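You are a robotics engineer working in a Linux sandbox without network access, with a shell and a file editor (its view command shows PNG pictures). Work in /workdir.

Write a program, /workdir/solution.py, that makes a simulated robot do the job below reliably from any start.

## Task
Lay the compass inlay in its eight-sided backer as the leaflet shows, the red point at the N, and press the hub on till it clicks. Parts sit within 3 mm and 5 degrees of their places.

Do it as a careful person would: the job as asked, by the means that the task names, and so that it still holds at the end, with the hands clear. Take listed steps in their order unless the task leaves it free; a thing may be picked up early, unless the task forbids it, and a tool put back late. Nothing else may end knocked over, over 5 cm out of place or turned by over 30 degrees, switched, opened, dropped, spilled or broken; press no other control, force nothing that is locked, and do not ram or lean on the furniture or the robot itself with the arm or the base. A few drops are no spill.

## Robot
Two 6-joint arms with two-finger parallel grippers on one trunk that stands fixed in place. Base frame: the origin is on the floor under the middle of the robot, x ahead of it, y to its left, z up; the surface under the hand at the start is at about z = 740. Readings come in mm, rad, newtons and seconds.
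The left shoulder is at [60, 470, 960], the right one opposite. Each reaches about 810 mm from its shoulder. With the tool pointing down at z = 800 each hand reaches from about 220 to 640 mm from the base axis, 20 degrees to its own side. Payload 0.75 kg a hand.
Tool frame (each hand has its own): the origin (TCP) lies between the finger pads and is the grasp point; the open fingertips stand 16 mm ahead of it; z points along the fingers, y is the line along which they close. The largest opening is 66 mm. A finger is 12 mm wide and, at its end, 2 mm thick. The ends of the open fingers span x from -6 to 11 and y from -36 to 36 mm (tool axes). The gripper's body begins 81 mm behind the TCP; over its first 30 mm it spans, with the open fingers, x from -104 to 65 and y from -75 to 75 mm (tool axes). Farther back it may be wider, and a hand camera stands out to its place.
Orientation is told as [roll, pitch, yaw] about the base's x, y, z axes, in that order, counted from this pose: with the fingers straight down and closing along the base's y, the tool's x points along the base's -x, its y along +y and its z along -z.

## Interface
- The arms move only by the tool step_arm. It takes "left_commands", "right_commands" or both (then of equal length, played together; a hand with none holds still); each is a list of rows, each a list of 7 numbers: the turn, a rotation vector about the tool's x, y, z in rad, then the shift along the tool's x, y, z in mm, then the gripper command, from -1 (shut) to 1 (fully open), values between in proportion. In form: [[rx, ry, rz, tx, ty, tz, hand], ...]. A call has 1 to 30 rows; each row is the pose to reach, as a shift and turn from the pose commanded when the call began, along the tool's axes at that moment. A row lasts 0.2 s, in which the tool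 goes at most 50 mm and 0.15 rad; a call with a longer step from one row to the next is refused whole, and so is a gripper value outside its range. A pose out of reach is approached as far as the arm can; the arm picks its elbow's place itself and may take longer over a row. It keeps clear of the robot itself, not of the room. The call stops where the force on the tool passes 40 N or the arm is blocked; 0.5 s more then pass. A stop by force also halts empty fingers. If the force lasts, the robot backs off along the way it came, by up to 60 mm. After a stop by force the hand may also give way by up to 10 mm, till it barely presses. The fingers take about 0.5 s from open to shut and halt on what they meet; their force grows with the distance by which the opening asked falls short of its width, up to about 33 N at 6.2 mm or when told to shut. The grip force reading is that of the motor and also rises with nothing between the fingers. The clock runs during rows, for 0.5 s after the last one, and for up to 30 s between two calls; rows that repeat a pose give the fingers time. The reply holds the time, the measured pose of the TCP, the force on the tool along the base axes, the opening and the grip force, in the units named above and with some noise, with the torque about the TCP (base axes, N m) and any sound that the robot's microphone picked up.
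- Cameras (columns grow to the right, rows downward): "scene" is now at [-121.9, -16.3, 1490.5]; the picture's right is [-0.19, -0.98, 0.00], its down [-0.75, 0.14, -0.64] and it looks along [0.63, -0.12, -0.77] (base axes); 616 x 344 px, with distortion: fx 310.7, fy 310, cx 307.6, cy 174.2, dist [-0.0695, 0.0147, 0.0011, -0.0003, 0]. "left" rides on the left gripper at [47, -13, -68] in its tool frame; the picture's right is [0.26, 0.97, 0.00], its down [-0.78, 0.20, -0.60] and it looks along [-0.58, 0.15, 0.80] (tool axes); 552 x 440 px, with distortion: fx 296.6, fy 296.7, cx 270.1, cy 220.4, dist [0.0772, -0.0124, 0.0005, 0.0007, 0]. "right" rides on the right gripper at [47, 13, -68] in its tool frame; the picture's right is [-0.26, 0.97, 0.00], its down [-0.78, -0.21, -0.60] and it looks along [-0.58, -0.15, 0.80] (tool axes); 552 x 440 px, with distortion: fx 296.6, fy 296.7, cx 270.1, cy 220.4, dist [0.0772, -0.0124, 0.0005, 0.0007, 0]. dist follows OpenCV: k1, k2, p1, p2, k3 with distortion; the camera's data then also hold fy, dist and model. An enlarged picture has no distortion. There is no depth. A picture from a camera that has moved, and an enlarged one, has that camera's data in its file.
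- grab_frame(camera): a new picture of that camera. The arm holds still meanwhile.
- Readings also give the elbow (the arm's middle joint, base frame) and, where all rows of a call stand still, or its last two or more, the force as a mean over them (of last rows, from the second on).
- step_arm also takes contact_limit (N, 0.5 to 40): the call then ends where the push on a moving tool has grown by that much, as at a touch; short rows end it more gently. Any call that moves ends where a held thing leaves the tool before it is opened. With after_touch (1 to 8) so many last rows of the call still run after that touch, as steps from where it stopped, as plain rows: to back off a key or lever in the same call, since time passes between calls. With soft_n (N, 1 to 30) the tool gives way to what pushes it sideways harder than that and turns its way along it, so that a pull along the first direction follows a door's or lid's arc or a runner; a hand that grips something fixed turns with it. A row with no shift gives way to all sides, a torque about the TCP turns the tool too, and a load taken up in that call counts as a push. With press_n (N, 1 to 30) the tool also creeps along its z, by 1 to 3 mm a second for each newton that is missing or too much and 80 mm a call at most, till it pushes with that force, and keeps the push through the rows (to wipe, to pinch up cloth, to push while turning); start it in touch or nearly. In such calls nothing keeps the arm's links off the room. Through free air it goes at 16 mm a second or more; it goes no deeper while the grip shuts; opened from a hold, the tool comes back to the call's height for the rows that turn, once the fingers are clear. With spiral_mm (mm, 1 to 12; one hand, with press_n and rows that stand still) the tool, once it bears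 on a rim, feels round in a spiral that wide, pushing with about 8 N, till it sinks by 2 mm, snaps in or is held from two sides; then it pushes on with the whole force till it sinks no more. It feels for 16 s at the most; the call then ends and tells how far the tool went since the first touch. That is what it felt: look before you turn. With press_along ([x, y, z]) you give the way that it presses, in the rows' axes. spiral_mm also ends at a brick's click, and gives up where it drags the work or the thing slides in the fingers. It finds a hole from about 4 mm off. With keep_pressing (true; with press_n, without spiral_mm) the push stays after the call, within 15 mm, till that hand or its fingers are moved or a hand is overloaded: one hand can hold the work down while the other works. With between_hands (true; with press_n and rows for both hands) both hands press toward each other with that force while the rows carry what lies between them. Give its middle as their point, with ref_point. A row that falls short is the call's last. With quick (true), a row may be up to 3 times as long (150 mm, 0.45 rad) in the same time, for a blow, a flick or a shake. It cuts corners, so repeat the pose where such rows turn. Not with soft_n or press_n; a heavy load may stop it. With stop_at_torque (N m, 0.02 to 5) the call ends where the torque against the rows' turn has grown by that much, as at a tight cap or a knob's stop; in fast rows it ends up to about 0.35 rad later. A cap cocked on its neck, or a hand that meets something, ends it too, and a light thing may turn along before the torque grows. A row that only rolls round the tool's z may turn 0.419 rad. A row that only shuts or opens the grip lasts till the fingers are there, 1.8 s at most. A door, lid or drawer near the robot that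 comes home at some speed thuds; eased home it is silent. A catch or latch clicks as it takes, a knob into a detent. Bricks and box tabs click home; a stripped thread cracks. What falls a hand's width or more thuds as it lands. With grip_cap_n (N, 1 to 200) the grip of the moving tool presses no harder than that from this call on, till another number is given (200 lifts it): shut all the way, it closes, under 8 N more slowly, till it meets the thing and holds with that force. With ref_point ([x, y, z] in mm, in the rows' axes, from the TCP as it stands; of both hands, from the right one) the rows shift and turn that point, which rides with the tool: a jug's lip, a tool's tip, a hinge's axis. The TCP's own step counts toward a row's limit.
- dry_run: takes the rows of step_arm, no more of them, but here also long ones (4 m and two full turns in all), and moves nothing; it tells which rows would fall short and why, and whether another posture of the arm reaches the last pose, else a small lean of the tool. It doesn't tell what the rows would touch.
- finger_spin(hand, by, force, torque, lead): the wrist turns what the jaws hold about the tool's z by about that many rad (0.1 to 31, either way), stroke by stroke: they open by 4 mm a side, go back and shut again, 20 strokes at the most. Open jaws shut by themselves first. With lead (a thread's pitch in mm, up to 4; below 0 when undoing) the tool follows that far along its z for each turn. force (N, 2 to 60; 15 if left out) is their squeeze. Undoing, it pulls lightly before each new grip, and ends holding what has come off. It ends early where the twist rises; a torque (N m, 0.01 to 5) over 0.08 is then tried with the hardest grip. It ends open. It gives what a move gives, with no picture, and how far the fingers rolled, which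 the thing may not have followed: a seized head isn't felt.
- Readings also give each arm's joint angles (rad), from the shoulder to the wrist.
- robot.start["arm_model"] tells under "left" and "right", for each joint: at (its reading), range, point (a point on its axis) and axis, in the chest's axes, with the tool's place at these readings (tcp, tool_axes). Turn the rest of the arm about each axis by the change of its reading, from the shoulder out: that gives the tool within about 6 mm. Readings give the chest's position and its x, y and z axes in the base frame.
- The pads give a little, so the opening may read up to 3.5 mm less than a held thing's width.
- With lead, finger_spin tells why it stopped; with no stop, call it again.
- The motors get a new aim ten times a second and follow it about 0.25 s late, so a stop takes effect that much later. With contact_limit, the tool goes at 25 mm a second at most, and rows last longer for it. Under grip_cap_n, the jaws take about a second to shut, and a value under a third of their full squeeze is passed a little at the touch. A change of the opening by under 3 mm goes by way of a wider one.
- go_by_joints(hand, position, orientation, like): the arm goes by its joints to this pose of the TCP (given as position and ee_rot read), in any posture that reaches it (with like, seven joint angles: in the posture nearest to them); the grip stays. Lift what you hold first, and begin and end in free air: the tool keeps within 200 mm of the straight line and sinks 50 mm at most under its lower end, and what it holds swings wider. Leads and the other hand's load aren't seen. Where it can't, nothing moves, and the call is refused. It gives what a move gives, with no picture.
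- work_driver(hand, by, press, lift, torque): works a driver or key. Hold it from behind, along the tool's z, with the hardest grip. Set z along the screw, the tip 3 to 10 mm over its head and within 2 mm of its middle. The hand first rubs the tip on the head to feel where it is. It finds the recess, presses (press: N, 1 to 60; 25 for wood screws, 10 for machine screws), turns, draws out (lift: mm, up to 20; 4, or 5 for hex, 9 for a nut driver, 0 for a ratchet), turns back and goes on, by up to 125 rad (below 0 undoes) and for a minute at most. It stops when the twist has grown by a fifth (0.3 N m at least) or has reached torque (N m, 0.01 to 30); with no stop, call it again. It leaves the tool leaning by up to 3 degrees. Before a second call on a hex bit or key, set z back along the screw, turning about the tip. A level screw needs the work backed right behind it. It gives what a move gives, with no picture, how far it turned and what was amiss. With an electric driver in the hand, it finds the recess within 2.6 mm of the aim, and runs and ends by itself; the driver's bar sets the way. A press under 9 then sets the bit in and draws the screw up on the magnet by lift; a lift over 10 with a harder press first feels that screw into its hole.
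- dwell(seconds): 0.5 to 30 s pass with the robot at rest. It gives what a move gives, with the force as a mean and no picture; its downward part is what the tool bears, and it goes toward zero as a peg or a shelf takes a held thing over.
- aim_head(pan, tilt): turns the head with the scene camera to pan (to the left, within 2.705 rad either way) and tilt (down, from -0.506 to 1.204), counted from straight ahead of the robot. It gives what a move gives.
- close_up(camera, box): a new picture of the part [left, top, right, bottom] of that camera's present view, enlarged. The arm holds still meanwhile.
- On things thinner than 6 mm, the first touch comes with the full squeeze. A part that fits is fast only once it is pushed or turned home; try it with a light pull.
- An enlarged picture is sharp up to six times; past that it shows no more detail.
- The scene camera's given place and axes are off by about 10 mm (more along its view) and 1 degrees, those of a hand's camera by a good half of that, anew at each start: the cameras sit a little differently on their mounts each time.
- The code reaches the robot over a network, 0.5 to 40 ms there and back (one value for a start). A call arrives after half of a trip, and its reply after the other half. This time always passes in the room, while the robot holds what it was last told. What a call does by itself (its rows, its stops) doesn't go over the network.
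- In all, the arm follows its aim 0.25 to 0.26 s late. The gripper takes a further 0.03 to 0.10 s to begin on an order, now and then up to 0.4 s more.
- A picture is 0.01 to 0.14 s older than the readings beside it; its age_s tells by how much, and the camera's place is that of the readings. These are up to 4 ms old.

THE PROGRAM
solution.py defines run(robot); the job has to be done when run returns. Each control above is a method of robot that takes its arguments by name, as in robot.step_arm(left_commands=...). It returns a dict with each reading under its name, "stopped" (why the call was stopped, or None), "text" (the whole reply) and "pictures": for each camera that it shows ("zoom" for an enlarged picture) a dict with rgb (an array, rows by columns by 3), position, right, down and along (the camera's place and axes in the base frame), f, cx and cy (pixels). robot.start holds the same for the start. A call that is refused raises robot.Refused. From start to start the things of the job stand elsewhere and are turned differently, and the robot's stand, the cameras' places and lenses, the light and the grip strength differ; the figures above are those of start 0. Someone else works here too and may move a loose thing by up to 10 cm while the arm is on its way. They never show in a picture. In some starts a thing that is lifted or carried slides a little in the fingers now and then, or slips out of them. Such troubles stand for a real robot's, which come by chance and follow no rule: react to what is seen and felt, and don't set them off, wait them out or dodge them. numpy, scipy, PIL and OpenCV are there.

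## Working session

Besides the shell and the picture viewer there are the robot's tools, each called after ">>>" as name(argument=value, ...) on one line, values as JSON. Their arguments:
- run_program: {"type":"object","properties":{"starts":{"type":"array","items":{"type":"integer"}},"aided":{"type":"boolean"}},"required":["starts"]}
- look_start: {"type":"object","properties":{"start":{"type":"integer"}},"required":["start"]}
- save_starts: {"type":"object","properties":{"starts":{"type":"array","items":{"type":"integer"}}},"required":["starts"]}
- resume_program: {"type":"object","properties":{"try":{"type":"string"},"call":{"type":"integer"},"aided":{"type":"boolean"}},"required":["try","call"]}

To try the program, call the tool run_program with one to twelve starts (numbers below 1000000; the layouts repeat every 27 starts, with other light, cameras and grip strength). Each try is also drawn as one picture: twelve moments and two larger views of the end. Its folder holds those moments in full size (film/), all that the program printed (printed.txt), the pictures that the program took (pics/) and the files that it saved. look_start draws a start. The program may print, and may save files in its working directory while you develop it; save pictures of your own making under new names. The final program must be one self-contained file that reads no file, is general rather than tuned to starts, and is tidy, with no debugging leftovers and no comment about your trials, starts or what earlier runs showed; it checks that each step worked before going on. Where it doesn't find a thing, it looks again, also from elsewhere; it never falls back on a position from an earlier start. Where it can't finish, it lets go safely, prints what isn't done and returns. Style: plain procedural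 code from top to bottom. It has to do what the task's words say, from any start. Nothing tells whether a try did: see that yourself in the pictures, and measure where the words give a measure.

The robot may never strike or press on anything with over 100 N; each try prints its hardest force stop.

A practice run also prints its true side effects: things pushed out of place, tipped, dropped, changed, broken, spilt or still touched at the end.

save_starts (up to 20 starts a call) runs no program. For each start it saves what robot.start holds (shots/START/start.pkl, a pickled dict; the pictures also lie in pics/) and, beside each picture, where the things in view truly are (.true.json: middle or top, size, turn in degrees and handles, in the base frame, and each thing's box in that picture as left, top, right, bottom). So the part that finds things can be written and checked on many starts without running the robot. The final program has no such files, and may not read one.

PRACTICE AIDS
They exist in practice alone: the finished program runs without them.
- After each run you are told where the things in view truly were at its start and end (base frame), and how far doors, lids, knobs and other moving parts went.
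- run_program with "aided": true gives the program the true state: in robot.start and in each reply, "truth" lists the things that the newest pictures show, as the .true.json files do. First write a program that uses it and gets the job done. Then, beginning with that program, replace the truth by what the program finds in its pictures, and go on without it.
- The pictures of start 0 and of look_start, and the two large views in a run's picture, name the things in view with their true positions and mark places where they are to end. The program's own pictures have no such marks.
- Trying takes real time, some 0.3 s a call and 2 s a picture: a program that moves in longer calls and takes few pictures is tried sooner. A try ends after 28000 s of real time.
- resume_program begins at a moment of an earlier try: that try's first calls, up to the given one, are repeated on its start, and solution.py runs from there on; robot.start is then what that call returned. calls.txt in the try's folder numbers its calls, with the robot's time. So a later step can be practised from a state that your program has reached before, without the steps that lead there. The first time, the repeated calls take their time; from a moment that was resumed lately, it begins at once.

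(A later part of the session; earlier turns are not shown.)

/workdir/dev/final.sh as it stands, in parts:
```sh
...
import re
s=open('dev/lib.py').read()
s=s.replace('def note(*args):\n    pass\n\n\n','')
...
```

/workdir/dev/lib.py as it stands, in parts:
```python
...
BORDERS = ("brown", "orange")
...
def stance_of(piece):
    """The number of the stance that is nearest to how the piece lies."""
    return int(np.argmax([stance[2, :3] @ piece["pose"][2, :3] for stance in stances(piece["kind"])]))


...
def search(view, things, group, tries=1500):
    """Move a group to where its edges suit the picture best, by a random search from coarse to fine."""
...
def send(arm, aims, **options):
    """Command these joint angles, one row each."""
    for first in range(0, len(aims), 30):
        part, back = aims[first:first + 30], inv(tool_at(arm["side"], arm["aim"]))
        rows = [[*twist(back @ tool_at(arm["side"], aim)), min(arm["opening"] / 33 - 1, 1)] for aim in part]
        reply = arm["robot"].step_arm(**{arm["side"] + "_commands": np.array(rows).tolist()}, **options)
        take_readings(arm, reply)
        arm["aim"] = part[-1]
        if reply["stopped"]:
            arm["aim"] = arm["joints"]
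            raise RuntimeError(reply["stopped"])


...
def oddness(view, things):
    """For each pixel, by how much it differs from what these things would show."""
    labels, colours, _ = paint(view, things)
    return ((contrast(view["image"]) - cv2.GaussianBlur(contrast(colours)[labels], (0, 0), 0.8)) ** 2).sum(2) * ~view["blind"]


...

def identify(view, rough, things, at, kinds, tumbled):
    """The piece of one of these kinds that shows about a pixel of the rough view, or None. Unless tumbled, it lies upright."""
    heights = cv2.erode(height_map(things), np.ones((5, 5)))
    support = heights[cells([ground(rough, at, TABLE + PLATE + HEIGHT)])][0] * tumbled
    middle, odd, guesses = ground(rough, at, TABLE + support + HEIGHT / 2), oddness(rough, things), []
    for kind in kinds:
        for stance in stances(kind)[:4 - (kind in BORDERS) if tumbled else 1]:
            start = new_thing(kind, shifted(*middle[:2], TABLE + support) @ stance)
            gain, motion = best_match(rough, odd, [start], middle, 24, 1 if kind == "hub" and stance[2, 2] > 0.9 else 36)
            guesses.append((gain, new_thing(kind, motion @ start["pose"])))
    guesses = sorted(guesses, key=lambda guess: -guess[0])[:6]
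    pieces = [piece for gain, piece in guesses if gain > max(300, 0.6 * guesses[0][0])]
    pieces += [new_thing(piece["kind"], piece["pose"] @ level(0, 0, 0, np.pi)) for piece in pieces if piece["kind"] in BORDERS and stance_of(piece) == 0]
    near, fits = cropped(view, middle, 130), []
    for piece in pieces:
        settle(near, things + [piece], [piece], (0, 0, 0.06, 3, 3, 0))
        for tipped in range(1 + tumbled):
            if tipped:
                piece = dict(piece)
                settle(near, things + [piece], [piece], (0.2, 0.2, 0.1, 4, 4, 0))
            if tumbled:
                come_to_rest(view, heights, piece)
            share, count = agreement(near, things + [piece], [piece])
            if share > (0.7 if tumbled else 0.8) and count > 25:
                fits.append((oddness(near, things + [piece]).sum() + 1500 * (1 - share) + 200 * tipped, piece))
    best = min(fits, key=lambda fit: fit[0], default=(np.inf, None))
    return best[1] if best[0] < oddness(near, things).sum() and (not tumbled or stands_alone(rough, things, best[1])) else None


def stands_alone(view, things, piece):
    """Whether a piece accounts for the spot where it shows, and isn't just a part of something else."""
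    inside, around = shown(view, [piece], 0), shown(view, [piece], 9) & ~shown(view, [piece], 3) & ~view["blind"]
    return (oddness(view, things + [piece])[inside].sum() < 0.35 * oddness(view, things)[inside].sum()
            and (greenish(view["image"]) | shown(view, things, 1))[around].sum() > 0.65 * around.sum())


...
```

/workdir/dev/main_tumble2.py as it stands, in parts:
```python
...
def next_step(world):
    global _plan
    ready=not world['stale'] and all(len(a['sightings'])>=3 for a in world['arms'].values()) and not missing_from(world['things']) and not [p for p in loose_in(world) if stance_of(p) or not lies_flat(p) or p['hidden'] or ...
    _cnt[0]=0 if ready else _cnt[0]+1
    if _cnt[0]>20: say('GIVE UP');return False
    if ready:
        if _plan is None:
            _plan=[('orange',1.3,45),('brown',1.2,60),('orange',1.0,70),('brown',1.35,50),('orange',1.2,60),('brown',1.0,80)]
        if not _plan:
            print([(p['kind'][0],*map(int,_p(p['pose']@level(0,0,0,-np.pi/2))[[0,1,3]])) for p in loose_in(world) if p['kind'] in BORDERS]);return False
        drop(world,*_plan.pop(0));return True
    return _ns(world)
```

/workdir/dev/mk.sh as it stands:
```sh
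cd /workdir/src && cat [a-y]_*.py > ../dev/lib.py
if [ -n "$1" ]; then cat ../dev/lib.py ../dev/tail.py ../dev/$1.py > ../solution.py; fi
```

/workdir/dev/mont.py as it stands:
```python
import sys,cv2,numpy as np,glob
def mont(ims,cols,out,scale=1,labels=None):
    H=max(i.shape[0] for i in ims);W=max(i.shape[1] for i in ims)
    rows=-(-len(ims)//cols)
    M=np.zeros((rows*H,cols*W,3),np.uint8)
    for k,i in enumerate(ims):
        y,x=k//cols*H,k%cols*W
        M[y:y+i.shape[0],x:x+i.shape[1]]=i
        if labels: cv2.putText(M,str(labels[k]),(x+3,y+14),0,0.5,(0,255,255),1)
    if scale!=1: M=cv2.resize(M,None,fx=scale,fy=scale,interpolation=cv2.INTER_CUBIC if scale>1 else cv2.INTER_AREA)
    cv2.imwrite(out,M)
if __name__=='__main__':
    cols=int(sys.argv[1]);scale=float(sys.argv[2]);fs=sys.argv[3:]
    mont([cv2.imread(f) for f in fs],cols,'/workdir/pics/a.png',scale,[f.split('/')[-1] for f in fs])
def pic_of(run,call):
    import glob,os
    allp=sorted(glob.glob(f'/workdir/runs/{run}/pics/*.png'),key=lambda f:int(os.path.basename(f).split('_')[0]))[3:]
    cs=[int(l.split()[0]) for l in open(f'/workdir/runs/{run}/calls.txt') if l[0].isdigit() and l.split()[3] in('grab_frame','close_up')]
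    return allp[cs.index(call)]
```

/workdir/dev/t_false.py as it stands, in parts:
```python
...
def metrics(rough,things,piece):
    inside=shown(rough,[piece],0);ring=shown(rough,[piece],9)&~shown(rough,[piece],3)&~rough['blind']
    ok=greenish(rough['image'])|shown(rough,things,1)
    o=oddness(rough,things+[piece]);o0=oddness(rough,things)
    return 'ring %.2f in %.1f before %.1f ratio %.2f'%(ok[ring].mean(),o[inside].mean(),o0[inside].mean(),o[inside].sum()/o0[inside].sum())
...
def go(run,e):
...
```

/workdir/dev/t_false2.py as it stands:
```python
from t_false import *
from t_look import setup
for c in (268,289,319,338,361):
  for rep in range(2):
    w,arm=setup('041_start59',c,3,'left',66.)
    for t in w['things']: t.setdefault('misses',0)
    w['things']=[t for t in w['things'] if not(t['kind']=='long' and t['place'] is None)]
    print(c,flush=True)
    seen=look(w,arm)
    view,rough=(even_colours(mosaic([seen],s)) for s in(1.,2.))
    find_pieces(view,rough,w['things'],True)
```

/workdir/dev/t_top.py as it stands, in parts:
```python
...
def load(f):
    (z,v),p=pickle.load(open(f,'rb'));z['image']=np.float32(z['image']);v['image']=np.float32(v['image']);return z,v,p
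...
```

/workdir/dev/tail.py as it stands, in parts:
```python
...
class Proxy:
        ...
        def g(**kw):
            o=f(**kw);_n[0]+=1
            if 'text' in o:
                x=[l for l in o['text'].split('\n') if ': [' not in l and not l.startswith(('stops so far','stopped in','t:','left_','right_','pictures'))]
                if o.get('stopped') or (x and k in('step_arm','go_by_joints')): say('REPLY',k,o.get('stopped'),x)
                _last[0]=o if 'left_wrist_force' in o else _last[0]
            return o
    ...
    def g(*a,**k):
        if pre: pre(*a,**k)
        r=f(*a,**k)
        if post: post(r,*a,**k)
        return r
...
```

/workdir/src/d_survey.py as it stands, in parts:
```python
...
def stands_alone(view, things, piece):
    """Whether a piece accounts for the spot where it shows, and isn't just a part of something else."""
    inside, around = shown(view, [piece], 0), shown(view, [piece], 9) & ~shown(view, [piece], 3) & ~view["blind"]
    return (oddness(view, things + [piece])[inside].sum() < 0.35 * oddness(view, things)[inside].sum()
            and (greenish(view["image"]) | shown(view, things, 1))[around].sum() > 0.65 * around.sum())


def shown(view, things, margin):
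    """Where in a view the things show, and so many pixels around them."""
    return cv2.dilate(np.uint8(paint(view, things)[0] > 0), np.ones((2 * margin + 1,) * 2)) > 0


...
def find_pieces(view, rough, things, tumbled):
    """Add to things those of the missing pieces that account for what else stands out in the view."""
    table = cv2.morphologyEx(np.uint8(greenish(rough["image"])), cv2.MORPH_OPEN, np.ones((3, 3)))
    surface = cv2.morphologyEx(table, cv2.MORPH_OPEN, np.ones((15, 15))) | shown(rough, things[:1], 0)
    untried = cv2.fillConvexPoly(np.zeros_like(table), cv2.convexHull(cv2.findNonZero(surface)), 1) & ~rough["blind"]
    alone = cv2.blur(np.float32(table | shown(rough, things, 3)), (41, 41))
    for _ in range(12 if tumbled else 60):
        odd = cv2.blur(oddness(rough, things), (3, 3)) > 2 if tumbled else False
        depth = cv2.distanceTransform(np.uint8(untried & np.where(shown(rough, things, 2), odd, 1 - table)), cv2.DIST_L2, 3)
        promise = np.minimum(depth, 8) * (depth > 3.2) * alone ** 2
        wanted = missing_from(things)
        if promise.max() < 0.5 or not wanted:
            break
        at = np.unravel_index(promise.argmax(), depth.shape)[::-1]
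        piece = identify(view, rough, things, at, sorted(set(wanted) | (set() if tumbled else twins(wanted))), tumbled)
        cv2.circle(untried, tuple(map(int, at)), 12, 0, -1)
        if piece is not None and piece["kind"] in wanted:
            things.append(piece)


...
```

View /workdir/pics/a.png

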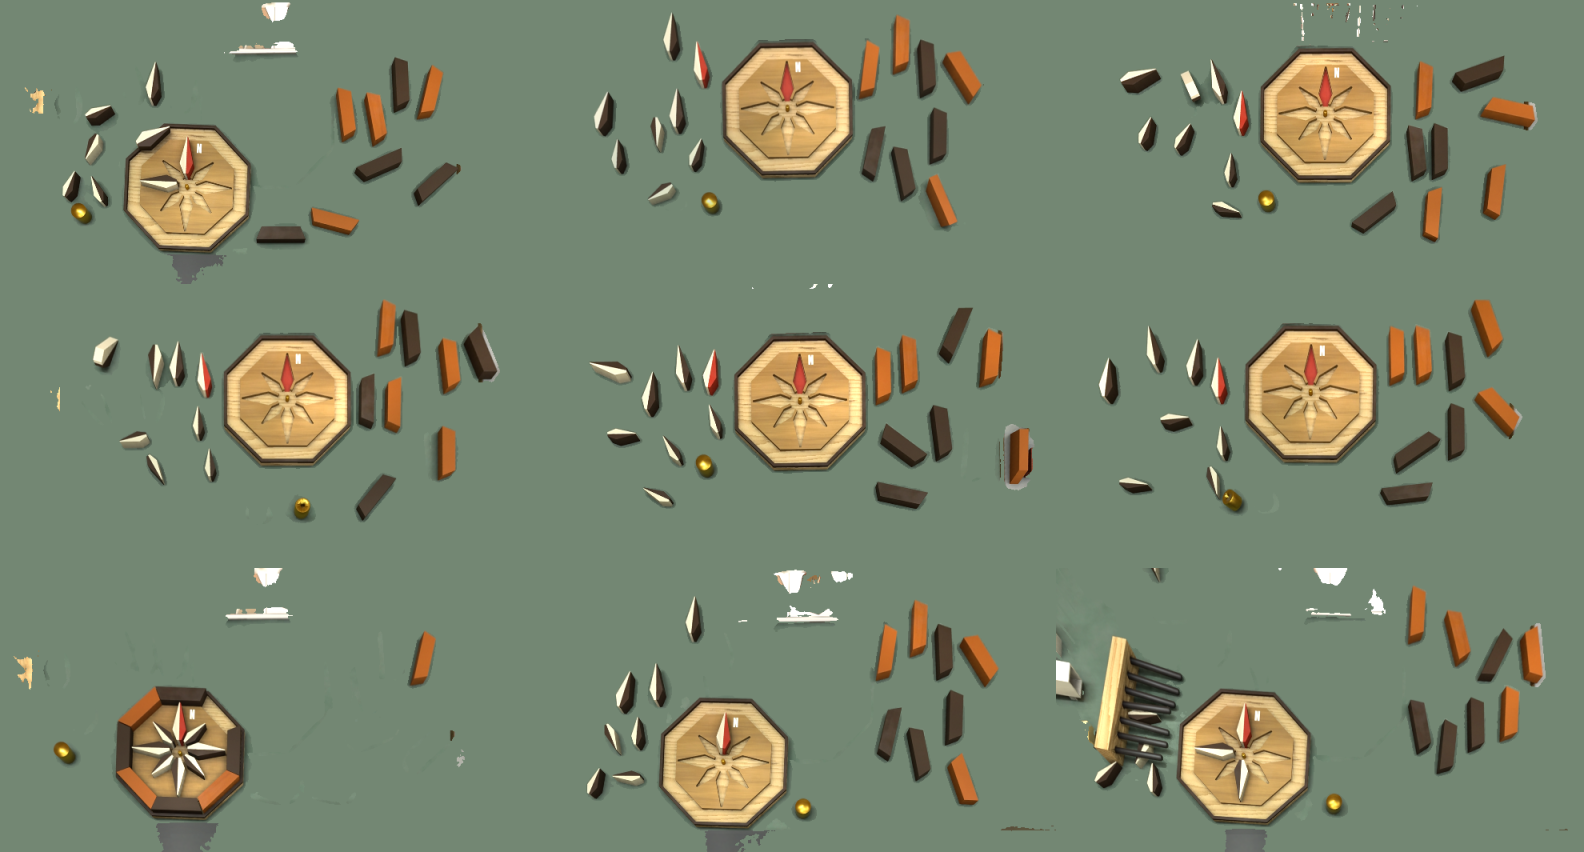

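```bash
cd /workdir && cat > dev/t_false3.py <<'P'
from t_false import *
import inspect
src=inspect.getsource(_id) if False else None
import t_false
S=open('dev/lib.py').read();a=S.index('def identify');b=S.index('def stands_alone')
code=S[a:b].replace("            if share > (0.7","            if tumbled: print('     cand',piece['kind'],stance_of(piece),piece['pose'][:3,3].round(),tipped,round(share,2),count,metrics(rough,things,piece),round(oddness(near, things + [piece]).sum()))\n            if share > (0.7").replace("    near, fits","    if tumbled: print('   at',at,middle.round(),[round(g[0]) for g in guesses])\n    near, fits")
lib.metrics=metrics;exec(code,lib.__dict__)
for a in sys.argv[1:]:
    run,e=a.split(':');go(run,int(e))
P
rm -f /tmp/cl_*; python3 dev/t_false3.py 045_start73:60 043_start66:537 | cut -c1-170; python3 - <<'P'
import sys;sys.path.insert(0,'/workdir/dev')
from mont import *
F=sorted(glob.glob('/tmp/cl_*'));mont([cv2.imread(f)[130:330,400:660] for f in F],2,'/workdir/pics/a.png',2.5)
P
```

```text
045_start73 60
   at (np.int64(353), np.int64(92)) [640. -38. 771.] [-4496, -4598, -6520]
   at (np.int64(221), np.int64(216)) [396. 208. 784.] [-13727, -14095, -18728]
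   at (np.int64(408), np.int64(134)) [ 559. -142.  771.] [-4956, -5096, -6622]
   at (np.int64(604), np.int64(183)) [ 480. -523.  751.] [27990, 26813, 22358]
     cand orange 0 [ 427. -545.  740.] 0 0.37 199 ring 0.61 in 4.6 before 21.4 ratio 0.21 53583
     cand orange 0 [ 418. -529.  752.] 1 0.78 198 ring 0.56 in 2.5 before 22.9 ratio 0.11 40358
     cand orange 2 [ 419. -526.  756.] 0 0.97 203 ring 0.64 in 1.2 before 22.8 ratio 0.05 26029
     cand orange 2 [ 418. -526.  756.] 1 0.93 200 ring 0.64 in 1.1 before 22.8 ratio 0.05 25139
     cand orange 1 [ 429. -548.  756.] 0 0.65 206 ring 0.62 in 4.2 before 19.7 ratio 0.21 60748
     cand orange 1 [ 408. -540.  766.] 1 0.78 184 ring 0.53 in 1.5 before 22.9 ratio 0.07 39297
     cand orange 0 [ 424. -549.  740.] 0 0.51 209 ring 0.56 in 5.0 before 20.9 ratio 0.24 58932
     cand orange 0 [ 409. -529.  750.] 1 0.8 200 ring 0.57 in 2.6 before 23.0 ratio 0.11 39229
   at (np.int64(604), np.int64(248)) [ 354. -522.  751.] [29408, 25269, 24927]
     cand orange 1 [ 405. -547.  756.] 0 0.69 183 ring 0.63 in 2.5 before 22.1 ratio 0.11 36881
     cand orange 1 [ 413. -546.  756.] 1 0.78 175 ring 0.60 in 2.3 before 21.8 ratio 0.11 33710
     cand orange 2 [ 418. -526.  756.] 0 0.96 198 ring 0.64 in 1.1 before 22.8 ratio 0.05 25314
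     cand orange 2 [ 419. -525.  756.] 1 0.97 196 ring 0.63 in 1.0 before 23.1 ratio 0.04 25068
     cand orange 0 [ 409. -545.  740.] 0 0.31 205 ring 0.68 in 4.8 before 21.8 ratio 0.22 51011
     cand orange 0 [ 409. -528.  752.] 1 0.76 188 ring 0.55 in 2.5 before 23.2 ratio 0.11 39427
     cand orange 0 [ 405. -540.  740.] 0 0.26 199 ring 0.68 in 5.4 before 20.5 ratio 0.27 62136
     cand orange 0 [ 400. -521.  761.] 1 0.67 171 ring 0.46 in 2.8 before 23.2 ratio 0.12 52273
   at (np.int64(621), np.int64(185)) [ 476. -556.  751.] [29837, 28953, 25240]
     cand orange 2 [ 419. -526.  756.] 0 0.97 209 ring 0.64 in 1.2 before 22.8 ratio 0.05 26199
     cand orange 2 [ 418. -526.  756.] 1 0.94 206 ring 0.64 in 1.1 before 22.8 ratio 0.05 25286
     cand orange 0 [ 431. -547.  740.] 0 0.3 203 ring 0.59 in 5.4 before 20.9 ratio 0.26 64100
     cand orange 0 [ 418. -528.  752.] 1 0.74 204 ring 0.55 in 2.5 before 22.9 ratio 0.11 42563
     cand orange 1 [ 424. -526.  756.] 0 0.65 211 ring 0.61 in 3.4 before 20.7 ratio 0.16 52440
     cand orange 1 [ 412. -519.  765.] 1 0.77 185 ring 0.53 in 1.5 before 22.9 ratio 0.07 40780
     cand orange 0 [ 423. -548.  740.] 0 0.39 212 ring 0.57 in 4.3 before 21.8 ratio 0.20 53384
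     cand orange 0 [ 410. -528.  752.] 1 0.72 210 ring 0.56 in 2.6 before 23.2 ratio 0.11 43845
   at (np.int64(620), np.int64(250)) [ 350. -553.  751.] [26167, 22794, 22142]
     cand orange 1 [ 405. -547.  756.] 0 0.69 180 ring 0.63 in 2.5 before 22.1 ratio 0.11 36381
     cand orange 1 [ 406. -542.  763.] 1 0.7 166 ring 0.55 in 1.5 before 23.1 ratio 0.07 32555
     cand orange 0 [ 410. -542.  740.] 0 0.31 193 ring 0.68 in 3.9 before 22.0 ratio 0.18 37103
     cand orange 0 [ 411. -531.  748.] 1 0.81 181 ring 0.60 in 2.8 before 22.8 ratio 0.12 34887
     cand orange 2 [ 418. -526.  756.] 0 0.97 190 ring 0.64 in 1.1 before 22.8 ratio 0.05 24963
     cand orange 2 [ 419. -525.  756.] 1 0.98 190 ring 0.65 in 1.2 before 22.6 ratio 0.05 25356
     cand orange 0 [ 406. -542.  740.] 0 0.23 195 ring 0.67 in 5.5 before 20.5 ratio 0.27 58572
     cand orange 0 [ 407. -526.  754.] 1 0.76 168 ring 0.54 in 2.8 before 22.8 ratio 0.12 42279
   at (np.int64(624), np.int64(229)) [ 390. -561.  751.] [34887, 32652, 32288]
     cand orange 2 [ 419. -526.  756.] 0 0.97 223 ring 0.64 in 1.2 before 22.8 ratio 0.05 26497
     cand orange 2 [ 418. -526.  756.] 1 0.95 222 ring 0.64 in 1.2 before 22.8 ratio 0.05 25676
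     cand orange 0 [ 418. -546.  740.] 0 0.34 211 ring 0.62 in 4.1 before 22.4 ratio 0.18 43518
     cand orange 0 [ 408. -529.  750.] 1 0.76 211 ring 0.57 in 2.5 before 23.2 ratio 0.11 40758
     cand orange 1 [ 406. -526.  756.] 0 0.71 205 ring 0.63 in 2.5 before 22.1 ratio 0.11 37767
     cand orange 1 [ 407. -521.  762.] 1 0.73 195 ring 0.55 in 1.5 before 23.1 ratio 0.07 34078
     cand orange 0 [ 423. -544.  740.] 0 0.29 201 ring 0.62 in 4.4 before 21.8 ratio 0.20 48957
     cand orange 0 [ 418. -529.  751.] 1 0.75 204 ring 0.56 in 2.6 before 22.9 ratio 0.11 41649
   at (np.int64(625), np.int64(203)) [ 441. -563.  751.] [34719, 32589, 32195]
     cand orange 2 [ 419. -526.  756.] 0 0.97 223 ring 0.64 in 1.2 before 22.8 ratio 0.05 26532
     cand orange 2 [ 418. -526.  756.] 1 0.95 222 ring 0.64 in 1.2 before 22.8 ratio 0.05 25711
     cand orange 0 [ 417. -546.  740.] 0 0.33 212 ring 0.63 in 3.8 before 22.6 ratio 0.17 44159
     cand orange 0 [ 408. -529.  750.] 1 0.74 213 ring 0.57 in 2.5 before 23.2 ratio 0.11 41060
     cand orange 1 [ 408. -526.  756.] 0 0.67 207 ring 0.62 in 2.3 before 22.2 ratio 0.10 36259
     cand orange 1 [ 409. -519.  765.] 1 0.73 187 ring 0.53 in 1.3 before 23.3 ratio 0.06 36584
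     cand orange 0 [ 420. -541.  740.] 0 0.28 201 ring 0.64 in 3.8 before 22.3 ratio 0.17 43342
     cand orange 0 [ 418. -529.  751.] 1 0.73 205 ring 0.56 in 2.6 before 22.9 ratio 0.11 41444
   at (np.int64(600), np.int64(201)) [ 445. -515.  751.] [34333, 32875, 32352]
     cand orange 2 [ 419. -526.  756.] 0 0.97 223 ring 0.64 in 1.2 before 22.8 ratio 0.05 26532
     cand orange 2 [ 418. -526.  756.] 1 0.95 222 ring 0.64 in 1.2 before 22.8 ratio 0.05 25890
     cand orange 0 [ 415. -546.  740.] 0 0.33 215 ring 0.63 in 3.9 before 22.5 ratio 0.17 45032
     cand orange 0 [ 408. -529.  750.] 1 0.76 210 ring 0.56 in 2.4 before 23.3 ratio 0.10 41022
     cand orange 1 [ 407. -526.  756.] 0 0.75 205 ring 0.62 in 2.3 before 22.2 ratio 0.10 36829
     cand orange 1 [ 409. -522.  761.] 1 0.71 195 ring 0.56 in 1.6 before 22.9 ratio 0.07 34809
     cand orange 0 [ 422. -542.  740.] 0 0.27 201 ring 0.61 in 3.6 before 22.1 ratio 0.16 43741
     cand orange 0 [ 418. -528.  752.] 1 0.74 204 ring 0.56 in 2.5 before 22.9 ratio 0.11 41924
   at (np.int64(601), np.int64(220)) [ 408. -517.  751.] [34363, 32764, 32260]
     cand orange 2 [ 419. -526.  756.] 0 0.97 223 ring 0.64 in 1.2 before 22.8 ratio 0.05 26533
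     cand orange 2 [ 418. -526.  756.] 1 0.95 222 ring 0.64 in 1.2 before 22.8 ratio 0.05 25712
     cand orange 0 [ 417. -549.  740.] 0 0.5 212 ring 0.60 in 4.8 before 21.3 ratio 0.22 57688
     cand orange 0 [ 409. -529.  750.] 1 0.78 212 ring 0.57 in 2.6 before 23.0 ratio 0.11 40745
     cand orange 1 [ 406. -526.  756.] 0 0.72 207 ring 0.64 in 2.5 before 22.0 ratio 0.12 37023
     cand orange 1 [ 409. -522.  762.] 1 0.71 198 ring 0.56 in 1.6 before 22.9 ratio 0.07 34211
     cand orange 0 [ 422. -542.  740.] 0 0.27 203 ring 0.64 in 3.6 before 21.8 ratio 0.17 43377
     cand orange 0 [ 418. -528.  752.] 1 0.75 204 ring 0.54 in 2.3 before 23.0 ratio 0.10 42192
    missing ['orange']
043_start66 537
   at (np.int64(220), np.int64(167)) [519. 206. 771.] [-5912, -6165, -7485]
   at (np.int64(150), np.int64(221)) [412. 340. 771.] [-4749, -5608, -6461]
   at (np.int64(239), np.int64(151)) [551. 169. 771.] [-7089, -8270, -10088]
   at (np.int64(215), np.int64(187)) [479. 215. 771.] [-5561, -5617, -8454]
   at (np.int64(226), np.int64(232)) [382. 190. 784.] [-6523, -6542, -8607]
   at (np.int64(201), np.int64(201)) [452. 242. 771.] [-4226, -4429, -6504]
   at (np.int64(289), np.int64(284)) [283.  70. 784.] [-9628, -10092, -14216]
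   at (np.int64(204), np.int64(157)) [526. 232. 784.] [-4464, -5094, -7211]
   at (np.int64(198), np.int64(219)) [416. 248. 771.] [-6179, -6270, -8198]
   at (np.int64(216), np.int64(210)) [424. 209. 784.] [-5744, -5747, -8955]
   at (np.int64(212), np.int64(237)) [381. 221. 771.] [-5787, -6184, -9090]
   at (np.int64(143), np.int64(244)) [367. 353. 771.] [-4363, -4909, -5486]
    missing ['orange']
```

View /workdir/pics/a.png

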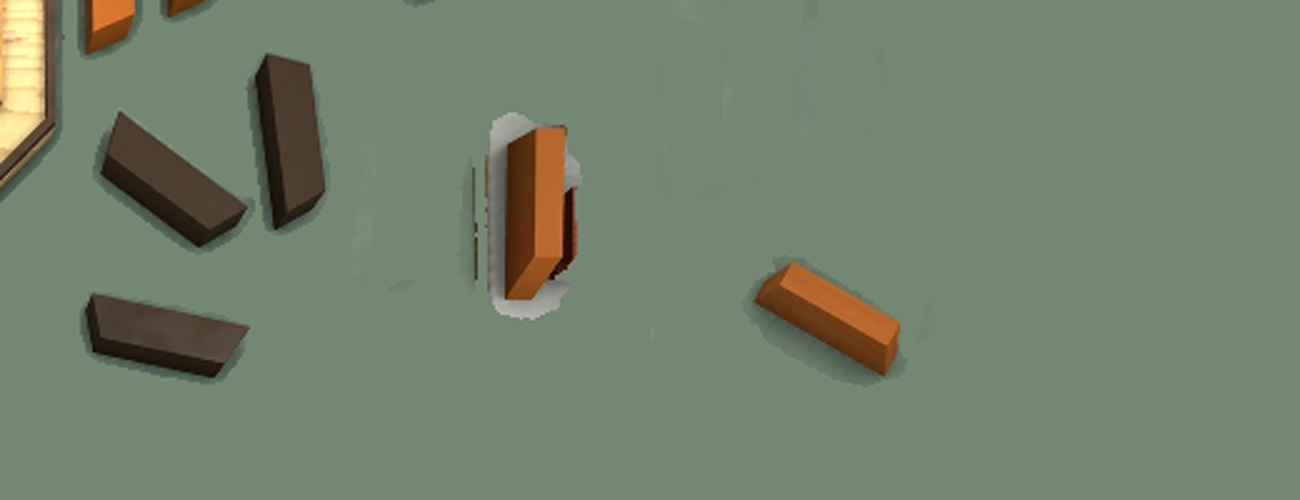

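```bash
cd /workdir && python3 - <<'P'
import sys;sys.path.insert(0,'dev');from sub import *
sub('d_survey.py',
('''> 0.65 * around.sum())''','''> 0.5 * around.sum())'''),
('''        odd = cv2.blur(oddness(rough, things), (3, 3)) > 2 if tumbled else False
        depth = cv2.distanceTransform(np.uint8(untried & np.where(shown(rough, things, 2), odd, 1 - table)), cv2.DIST_L2, 3)
        promise = np.minimum(depth, 8) * (depth > 3.2) * alone ** 2
''','''        odd = cv2.blur(oddness(rough, things), (3, 3)) if tumbled else 1
        depth = cv2.distanceTransform(np.uint8(untried & np.where(shown(rough, things, 2), odd > 2, 1 - table)), cv2.DIST_L2, 3)
        promise = np.minimum(depth, 8) * (depth > 3.2) * alone ** 2 * np.minimum(odd, 10)
'''))
P
sh dev/mk.sh; (python3 dev/t_false.py 032_start15:198 034_start0:61 034_start0:105 034_start8:127 035_start1:61 035_start8:127 036_start3:114 043_start66:537 > /tmp/f1.txt 2>&1 &) ; python3 dev/t_false.py 045_start73:60 045_start73:182 036_start8:59 040_start42:238 040_start42:604 040_start46:209 041_start54:157 041_start59:301 041_start59:316 > /tmp/f2.txt 2>&1; sleep 5; cat /tmp/f1.txt /tmp/f2.txt | tr '\n' ' ' | sed 's/missing \(\[[^]]*\]\)/\1\n/g; s/  */ /g'; python3 dev/t_false2.py | tr '\n' ' '
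```

```text
032_start15 198 long 0 [522. 280. 760.] share 0.97 ring 1.00 in 1.4 before 15.5 ratio 0.09 []
 034_start0 61 short 2 [348. 321. 749.] share 0.99 ring 1.00 in 1.0 before 7.4 ratio 0.13 []
 034_start0 105 orange 1 [ 330. -351. 756.] share 1.00 ring 1.00 in 0.8 before 20.9 ratio 0.04 []
 034_start8 127 long 1 [498. 92. 768.] share 0.92 ring 1.00 in 1.6 before 11.4 ratio 0.14 []
 035_start1 61 long 1 [627. 339. 752.] share 0.76 ring 0.99 in 2.1 before 11.5 ratio 0.19 []
 035_start8 127 long 0 [492. 93. 756.] share 0.98 ring 1.00 in 1.4 before 12.1 ratio 0.11 []
 036_start3 114 long 1 [703. 404. 752.] share 0.98 ring 1.00 in 1.1 before 9.6 ratio 0.11 []
 043_start66 537 orange 2 [ 348. -287. 756.] share 1.00 ring 1.00 in 0.6 before 20.4 ratio 0.03 []
 045_start73 60 orange 2 [ 418. -526. 756.] share 0.96 ring 0.64 in 1.1 before 22.8 ratio 0.05 []
 045_start73 182 orange 2 [ 418. -526. 756.] share 0.96 ring 0.63 in 1.1 before 22.8 ratio 0.05 []
 036_start8 59 hub 1 [286. 226. 760.] share 0.77 ring 1.00 in 6.2 before 23.7 ratio 0.26 []
 040_start42 238 long 0 [452. 243. 767.] share 0.95 ring 1.00 in 0.8 before 15.9 ratio 0.05 []
 040_start42 604 orange 0 [302. 111. 759.] share 0.99 ring 1.00 in 0.8 before 8.2 ratio 0.10 []
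 040_start46 209 long 1 [602. 341. 752.] share 0.98 ring 1.00 in 0.8 before 8.6 ratio 0.09 []
 041_start54 157 north 0 [443. 181. 759.] share 0.92 ring 1.00 in 1.2 before 10.2 ratio 0.12 []
 041_start59 301 ['long']
 041_start59 316 ['long', 'short']
 268 268 289 289 319 319 338 338 361 361 
```

```bash
cd /workdir && python3 - <<'P'
import glob,re,collections
picks=collections.Counter();slips=collections.Counter();tumb=collections.Counter();n=0
for f in sorted(glob.glob('runs/0[2-4]*/log.txt')):
    T=open(f).read()
    if 'DROP' in T or 'TRIAL' in T or 'checkpoint' not in T: continue
    n+=1;k=None;L=T.split('\n')
    for i,l in enumerate(L):
        m=re.search(r'\] pick . (\w+)',l)
        if m: k=m[1];picks[k]+=1
        if 'TROUBLE' in l and 'left the tool' in l:
            slips[k]+=1;s=next((x for x in L[i:] if '] survey' in x),'')
            if "strays []" not in s or "missing []" not in s: tumb[k]+=1
            if k=='hub': print(f,s[:150])
print(n,picks,slips,tumb,sep='\n')
P
```

```text
runs/038_start67/log.txt [140] survey 18 backer [431  72   0  -5] missing [] strays [] 402s
60
Counter({'brown': 503, 'orange': 491, 'short': 426, 'long': 328, 'hub': 132, 'north': 127})
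Counter({'brown': 13, 'orange': 9, 'long': 8, 'north': 2, 'hub': 1})
Counter({'long': 5, 'north': 1, 'brown': 1, 'orange': 1})
```

```bash
cd /workdir && python3 - <<'P'
s=open('dev/main_tumble2.py').read()
a=s.index("            _plan=[(");b=s.index("        if not _plan")
s=s[:a]+"            _plan=[('hub',1.2,50),('hub',0.9,60),('hub',1.3,30),('hub',1.1,70),('hub',0.6,60),('hub',1.0,40)]\n"+s[b:]
s=s.replace("if p['kind'] in BORDERS]","if p['kind']=='hub']").replace("_cnt[0]>20","_cnt[0]>14")
open('dev/main_tumble3.py','w').write(s)
P
sh dev/mk.sh main_tumble3; grep -n "hub" shots/1/pics/*scene.true.json | head -3; python3 -c "
import json,glob
d=json.load(open(glob.glob('shots/1/pics/*scene.true.json')[0]));print([ (t.get('name'),list(t)) for t in (d if isinstance(d,list) else d.get('things',d))][:40:8])"
```

```text
[('north point', ['name', 'centre', 'size', 'yaw', 'tilt', 'foot_top_z', 'box']), ('brown border piece', ['name', 'centre', 'size', 'yaw', 'tilt', 'foot_top_z', 'box'])]
```

>>> run_program(starts=[71,72,81])

```text
start 71: the program ran to its end; ended at 301 s after 163 calls; force stops 0; side effects: none; picture: runs/046_start71/film.png
truly, at the start (base frame, mm): north point middle [653.0, 196.0, 751.0], turned -92.0 degrees; long point middle [707.0, 277.0, 751.0], turned -98.0 degrees; long point middle [686.0, 335.0, 751.0], turned -94.0 degrees; long point middle [505.0, 473.0, 751.0], turned -124.0 degrees; short point middle [485.0, 227.0, 751.0], turned 115.0 degrees; short point middle [573.0, 251.0, 751.0], turned 90.0 degrees; short point middle [415.0, 245.0, 751.0], turned 2.0 degrees; short point middle [410.0, 375.0, 751.0], turned 70.0 degrees; brown border piece middle [314.0, -13.0, 751.0], turned -92.0 degrees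; orange border piece middle [553.0, -201.0, 751.0], turned -179.0 degrees; brown border piece middle [528.0, -344.0, 751.0], turned -5.0 degrees; orange border piece middle [577.0, -422.0, 751.0], turned 168.0 degrees; brown border piece middle [345.0, -163.0, 751.0], turned 100.0 degrees; orange border piece middle [485.0, -273.0, 751.0], turned 169.0 degrees; brown border piece middle [705.0, -334.0, 751.0], turned 105.0 degrees; orange border piece middle [398.0, -456.0, 751.0], turned -110.0 degrees
truly, at the end (base frame, mm): north point middle [653.0, 196.0, 751.0], turned -92.0 degrees; long point middle [707.0, 277.0, 751.0], turned -98.0 degrees; long point middle [686.0, 335.0, 751.0], turned -94.0 degrees; long point middle [505.0, 473.0, 751.0], turned -124.0 degrees; short point middle [485.0, 227.0, 751.0], turned 115.0 degrees; short point middle [573.0, 251.0, 751.0], turned 90.0 degrees; short point middle [415.0, 245.0, 751.0], turned 2.0 degrees; short point middle [410.0, 375.0, 751.0], turned 70.0 degrees; brown border piece middle [314.0, -13.0, 751.0], turned -92.0 degrees; orange border piece middle [553.0, -201.0, 751.0], turned -179.0 degrees; brown border piece middle [528.0, -344.0, 751.0], turned -5.0 degrees; orange border piece middle [577.0, -422.0, 751.0], turned 168.0 degrees; brown border piece middle [345.0, -163.0, 751.0], turned 100.0 degrees; orange border piece middle [485.0, -273.0, 751.0], turned 169.0 degrees; brown border piece middle [705.0, -334.0, 751.0], turned 105.0 degrees; orange border piece middle [398.0, -456.0, 751.0], turned -110.0 degrees
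Trouble: the hub piece isn't where it was
Trouble: the hub piece isn't where it was
Trouble: the fingers missed the hub piece
Trouble: the hub piece isn't where it was
Trouble: the hub piece isn't where it was
Trouble: the hub piece isn't where it was
Trouble: the hub piece isn't where it was
The inlay is laid and the hub has clicked on; the backer stands 0 mm from where it stood.

start 72: the program ran to its end; ended at 654 s after 340 calls; force stops 0; side effects: none; picture: runs/046_start72/film.png
truly, at the start (base frame, mm): north point middle [671.0, 213.0, 751.0], turned -111.0 degrees; long point middle [616.0, 277.0, 751.0], turned -90.0 degrees; long point middle [641.0, 364.0, 751.0], turned 123.0 degrees; long point middle [599.0, 487.0, 751.0], turned -162.0 degrees; short point middle [481.0, 209.0, 751.0], turned -73.0 degrees; short point middle [351.0, 223.0, 751.0], turned -133.0 degrees; short point middle [358.0, 315.0, 751.0], turned 87.0 degrees; short point middle [485.0, 426.0, 751.0], turned -128.0 degrees; brown border piece middle [491.0, -205.0, 751.0], turned -6.0 degrees; orange border piece middle [710.0, -296.0, 751.0], turned 179.0 degrees; brown border piece middle [346.0, -121.0, 751.0], turned 101.0 degrees; orange border piece middle [788.0, -423.0, 751.0], turned -167.0 degrees; brown border piece middle [473.0, -319.0, 751.0], turned 8.0 degrees; orange border piece middle [659.0, -205.0, 751.0], turned -7.0 degrees; brown border piece middle [640.0, -382.0, 751.0], turned -3.0 degrees; orange border piece middle [502.0, -416.0, 751.0], turned 137.0 degrees
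truly, at the end (base frame, mm): north point middle [671.0, 213.0, 751.0], turned -111.0 degrees; long point middle [616.0, 277.0, 751.0], turned -90.0 degrees; long point middle [641.0, 364.0, 751.0], turned 123.0 degrees; long point middle [599.0, 487.0, 751.0], turned -162.0 degrees; short point middle [481.0, 209.0, 751.0], turned -73.0 degrees; short point middle [351.0, 223.0, 751.0], turned -133.0 degrees; short point middle [358.0, 315.0, 751.0], turned 87.0 degrees; short point middle [485.0, 426.0, 751.0], turned -128.0 degrees; brown border piece middle [491.0, -205.0, 751.0], turned -6.0 degrees; orange border piece middle [710.0, -296.0, 751.0], turned 179.0 degrees; brown border piece middle [344.0, -124.0, 751.0], turned 102.0 degrees; orange border piece middle [788.0, -423.0, 751.0], turned -167.0 degrees; brown border piece middle [473.0, -319.0, 751.0], turned 8.0 degrees; orange border piece middle [659.0, -205.0, 751.0], turned -7.0 degrees; brown border piece middle [640.0, -382.0, 751.0], turned -3.0 degrees; orange border piece middle [502.0, -416.0, 751.0], turned 137.0 degrees
Trouble: the hub piece isn't where it was
Trouble: the hub piece isn't where it was
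Trouble: the hub piece isn't where it was
Trouble: the hub piece isn't where it was
Trouble: the hub piece isn't where it was
Trouble: the hub piece isn't where it was
Trouble: the hub piece isn't where it was
Trouble: the hub piece isn't where it was
Trouble: the hub piece isn't where it was
The inlay is laid and the hub has clicked on; the backer stands 0 mm from where it stood.

start 81: the program ran to its end; ended at 442 s after 238 calls; force stops 0; side effects: none; picture: runs/046_start81/film.png
truly, at the start (base frame, mm): north point middle [675.0, 211.0, 751.0], turned -83.0 degrees; long point middle [564.0, 269.0, 751.0], turned -93.0 degrees; long point middle [745.0, 279.0, 751.0], turned -95.0 degrees; long point middle [560.0, 447.0, 751.0], turned -107.0 degrees; short point middle [456.0, 223.0, 751.0], turned -113.0 degrees; short point middle [507.0, 319.0, 751.0], turned 92.0 degrees; short point middle [349.0, 299.0, 751.0], turned -4.0 degrees; short point middle [456.0, 415.0, 751.0], turned -94.0 degrees; brown border piece middle [455.0, -208.0, 751.0], turned 167.0 degrees; orange border piece middle [715.0, -280.0, 751.0], turned -2.0 degrees; brown border piece middle [493.0, -368.0, 751.0], turned -1.0 degrees; orange border piece middle [639.0, -431.0, 751.0], turned 31.0 degrees; brown border piece middle [405.0, -283.0, 751.0], turned 11.0 degrees; orange border piece middle [654.0, -201.0, 751.0], turned -8.0 degrees; brown border piece middle [657.0, -341.0, 751.0], turned 3.0 degrees; orange border piece middle [336.0, -387.0, 751.0], turned -161.0 degrees
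truly, at the end (base frame, mm): north point middle [675.0, 211.0, 751.0], turned -83.0 degrees; long point middle [564.0, 269.0, 751.0], turned -93.0 degrees; long point middle [745.0, 279.0, 751.0], turned -95.0 degrees; long point middle [560.0, 447.0, 751.0], turned -107.0 degrees; short point middle [456.0, 223.0, 751.0], turned -113.0 degrees; short point middle [507.0, 319.0, 751.0], turned 92.0 degrees; short point middle [350.0, 306.0, 751.0], turned -5.0 degrees; short point middle [456.0, 415.0, 751.0], turned -94.0 degrees; brown border piece middle [455.0, -208.0, 751.0], turned 167.0 degrees; orange border piece middle [715.0, -280.0, 751.0], turned -2.0 degrees; brown border piece middle [493.0, -368.0, 751.0], turned -1.0 degrees; orange border piece middle [639.0, -431.0, 751.0], turned 31.0 degrees; brown border piece middle [405.0, -283.0, 751.0], turned 11.0 degrees; orange border piece middle [654.0, -201.0, 751.0], turned -8.0 degrees; brown border piece middle [657.0, -341.0, 751.0], turned 3.0 degrees; orange border piece middle [336.0, -387.0, 751.0], turned -161.0 degrees
Trouble: the hub piece isn't where it was
Trouble: stopped in row 30 (left hand): the held thing left the tool
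Trouble: the hub piece isn't where it was
Trouble: the hub piece isn't where it was
Trouble: the hub piece isn't where it was
Trouble: the hub piece isn't where it was
The inlay is laid and the hub has clicked on; the backer stands 0 mm from where it stood.
```

```bash
cd /workdir && for s in 71 72 81; do grep -E "DROP|survey|TROUBLE|GIVE|seek|put" runs/046_start$s/log.txt | sed 's/backer.*missing//; s/array//; s/RuntimeError//; s/!! TROUBLE//; s/  */ /g; s/survey 1.//; s/strays//' | cut -c1-60 | tr '\n' '|' | sed 's/DROP/\nDROP/g' | cut -c1-700; echo; done; python3 - <<'P'
import sys,re;sys.path.insert(0,'/workdir/dev')
from mont import *
ims=[];L=[]
for s in (71,72,81):
    for c in re.findall(r"\[(\d+)\] !! TROUBLE.*isn't where",open(f'runs/046_start{s}/log.txt').read()):
        ims.append(cv2.imread(f'runs/046_start{s}/dbg/{int(c):04d}.jpg')[:280,150:400]);L.append(f'{s} {c}')
mont(ims,7,'pics/a.png',1,L)
P
```

```text
[12]  []  [] 25s|[44] 
DROP hub [309 132 92 179]|[60]  []  [('hub', 2, ([ 408, 177, 3, -173]), 9)] 120s|[63] ("the hub piece isn't where it was")|[76]  []  [('hub', 2, ([ 403, 176, 9, -174]), 7)] 141s|[79] ("the hub piece isn't where it was")|[92]  []  [('hub', 2, ([ 401, 174, 12, -171]), 10)] 162s|[97] ('the fingers missed the hub piece')|[111]  []  [('hub', 2, ([ 403, 164, 14, -172]), 14)] 186s|[114] ("the hub piece isn't where it was")|[127]  []  [('hub', 3, ([415, 176, 0, 29]), 15)] 213s|[130] ("the hub piece isn't where it was")|[142]  []  [('hub', 3, ([422, 177, -7, 25]), 17)] 234s|[145] ("the hub piece isn't where it was")|[157]  []  [('hub', 3, ([423, 176, -9, 26]), 17)] 253s|[160] ("the hub piece isn't wh

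[12]  []  [] 32s|[43] 
DROP hub [ 342 135 92 -179]|[59]  []  [('hub', 0, ([406, 124, 9, -1]), 27)] 124s|[66] put [404. 140.] 0.0 0.0 0.0|[72] ("the hub piece isn't where it was")|[85]  []  [] 164s|[92] 
DROP hub [415 156 82 168]|[106]  []  [('hub', 0, ([378, 110, 2, -1]), 6)] 198s|[109] ("the hub piece isn't where it was")|[122]  []  [('hub', 0, ([332, 33, 2, 0]), 7)] 223s|[129] put [348. 56.] 0.0 0.0 0.0|[140] 
DROP hub [333 57 107 55]|[156]  []  [('hub', 0, ([358, -22, 5, 0]), 17)] 279s|[159] ("the hub piece isn't where it was")|[172]  []  [('hub', 0, ([359, -24, 4, 8]), 19)] 297s|[175] ("the hub piece isn't where it was")|[188]  []  [('hub', 0, ([362, -23, -1, 14]), 20)] 316s|[196] put [306. 0.] 22.5 0.0 0.0|[203] ("the hub piece isn't where it was")|[216]  []  [('hub', 1, ([ 304, -23, 0, -159]), 0)] 361s|[219] ("the hub piece isn't where it was")|[232]  []  [('hub', 1, ([ 304, -23, 0, -158]), 0)] 381s|[235] ("the hub piece isn't where it was")|[248]  []  [('hub', 3, ([305, -19, 0, 1]), 12)] 401s|[251] ("the hub piece isn't where it was")|[263]  []  [('hub', 3, ([308, -17, -3, 0]), 11)] 419s|[266

[12]  []  [] 26s|[44] 
DROP hub [343 214 92 180]|[59]  []  [] 114s|[66] 
DROP hub [ 353 191 94 -179]|[80]  []  [('hub', 0, ([346, 254, 2, 3]), 6)] 143s|[87] put [348. 224.] 0.0 0.0 0.0|[93] ("the hub piece isn't where it was")|[106]  []  [] 182s|[115] 
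DROP hub [ 417 293 102 -178]|[129]  ['hub']  [] 221s|[132] seek []|[138] put [311.8 201.7] 22.5 0.9 0.0|[140] ('stopped in row 30 (left hand): the held thing left t|[154]  []  [('hub', 1, ([249, 168, 0, 178]), 0)] 266s|[157] ("the hub piece isn't where it was")|[169]  []  [('hub', 1, ([247, 168, 0, 170]), 0)] 287s|[172] ("the hub piece isn't where it was")|[184]  []  [('hub', 1, ([247, 168, 0, 170]), 0)] 309s|[187] ("the hub piece isn't where it was")|[199]  []  [('hub', 1, ([247, 168, 0, 169]), 0)] 334s|[202] ("the hub piece isn't where it was")|[214]  []  [('hub', 1, ([248, 168, 0, 169]), 0)] 357s|[221] put [297.7 131.8] -112.5 0.9 0.0|[238]  []  [('hub', 1, ([255, 146, 1, 61]), 9)] 397s|[
```

View /workdir/pics/a.png

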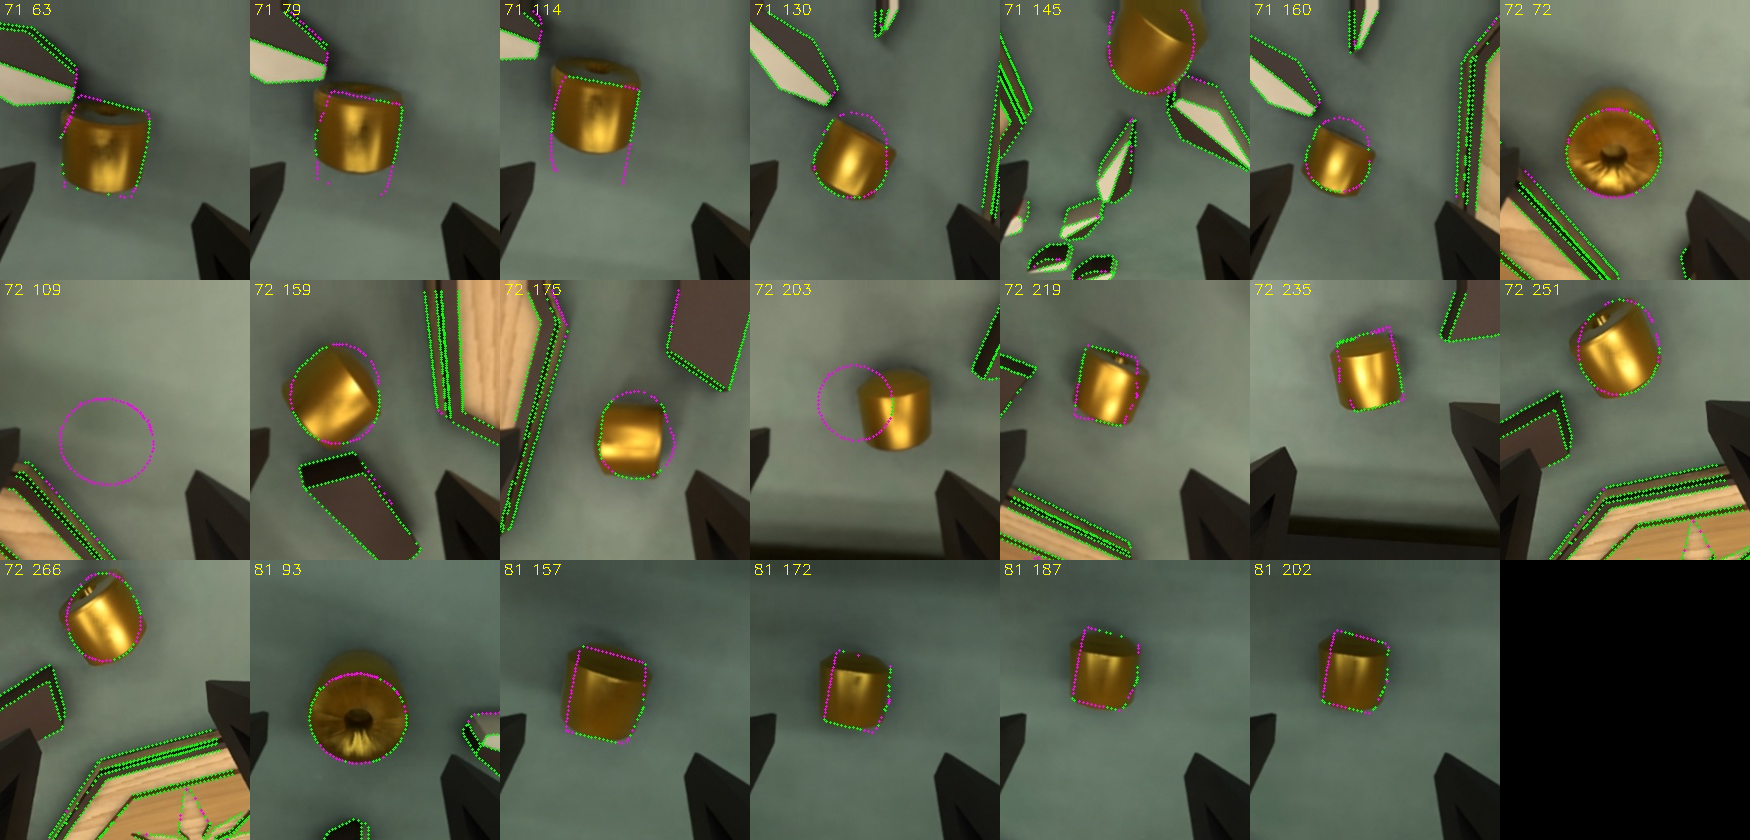

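```bash
cd /workdir && sh dev/mk.sh main0
```

```text
(no output)
```

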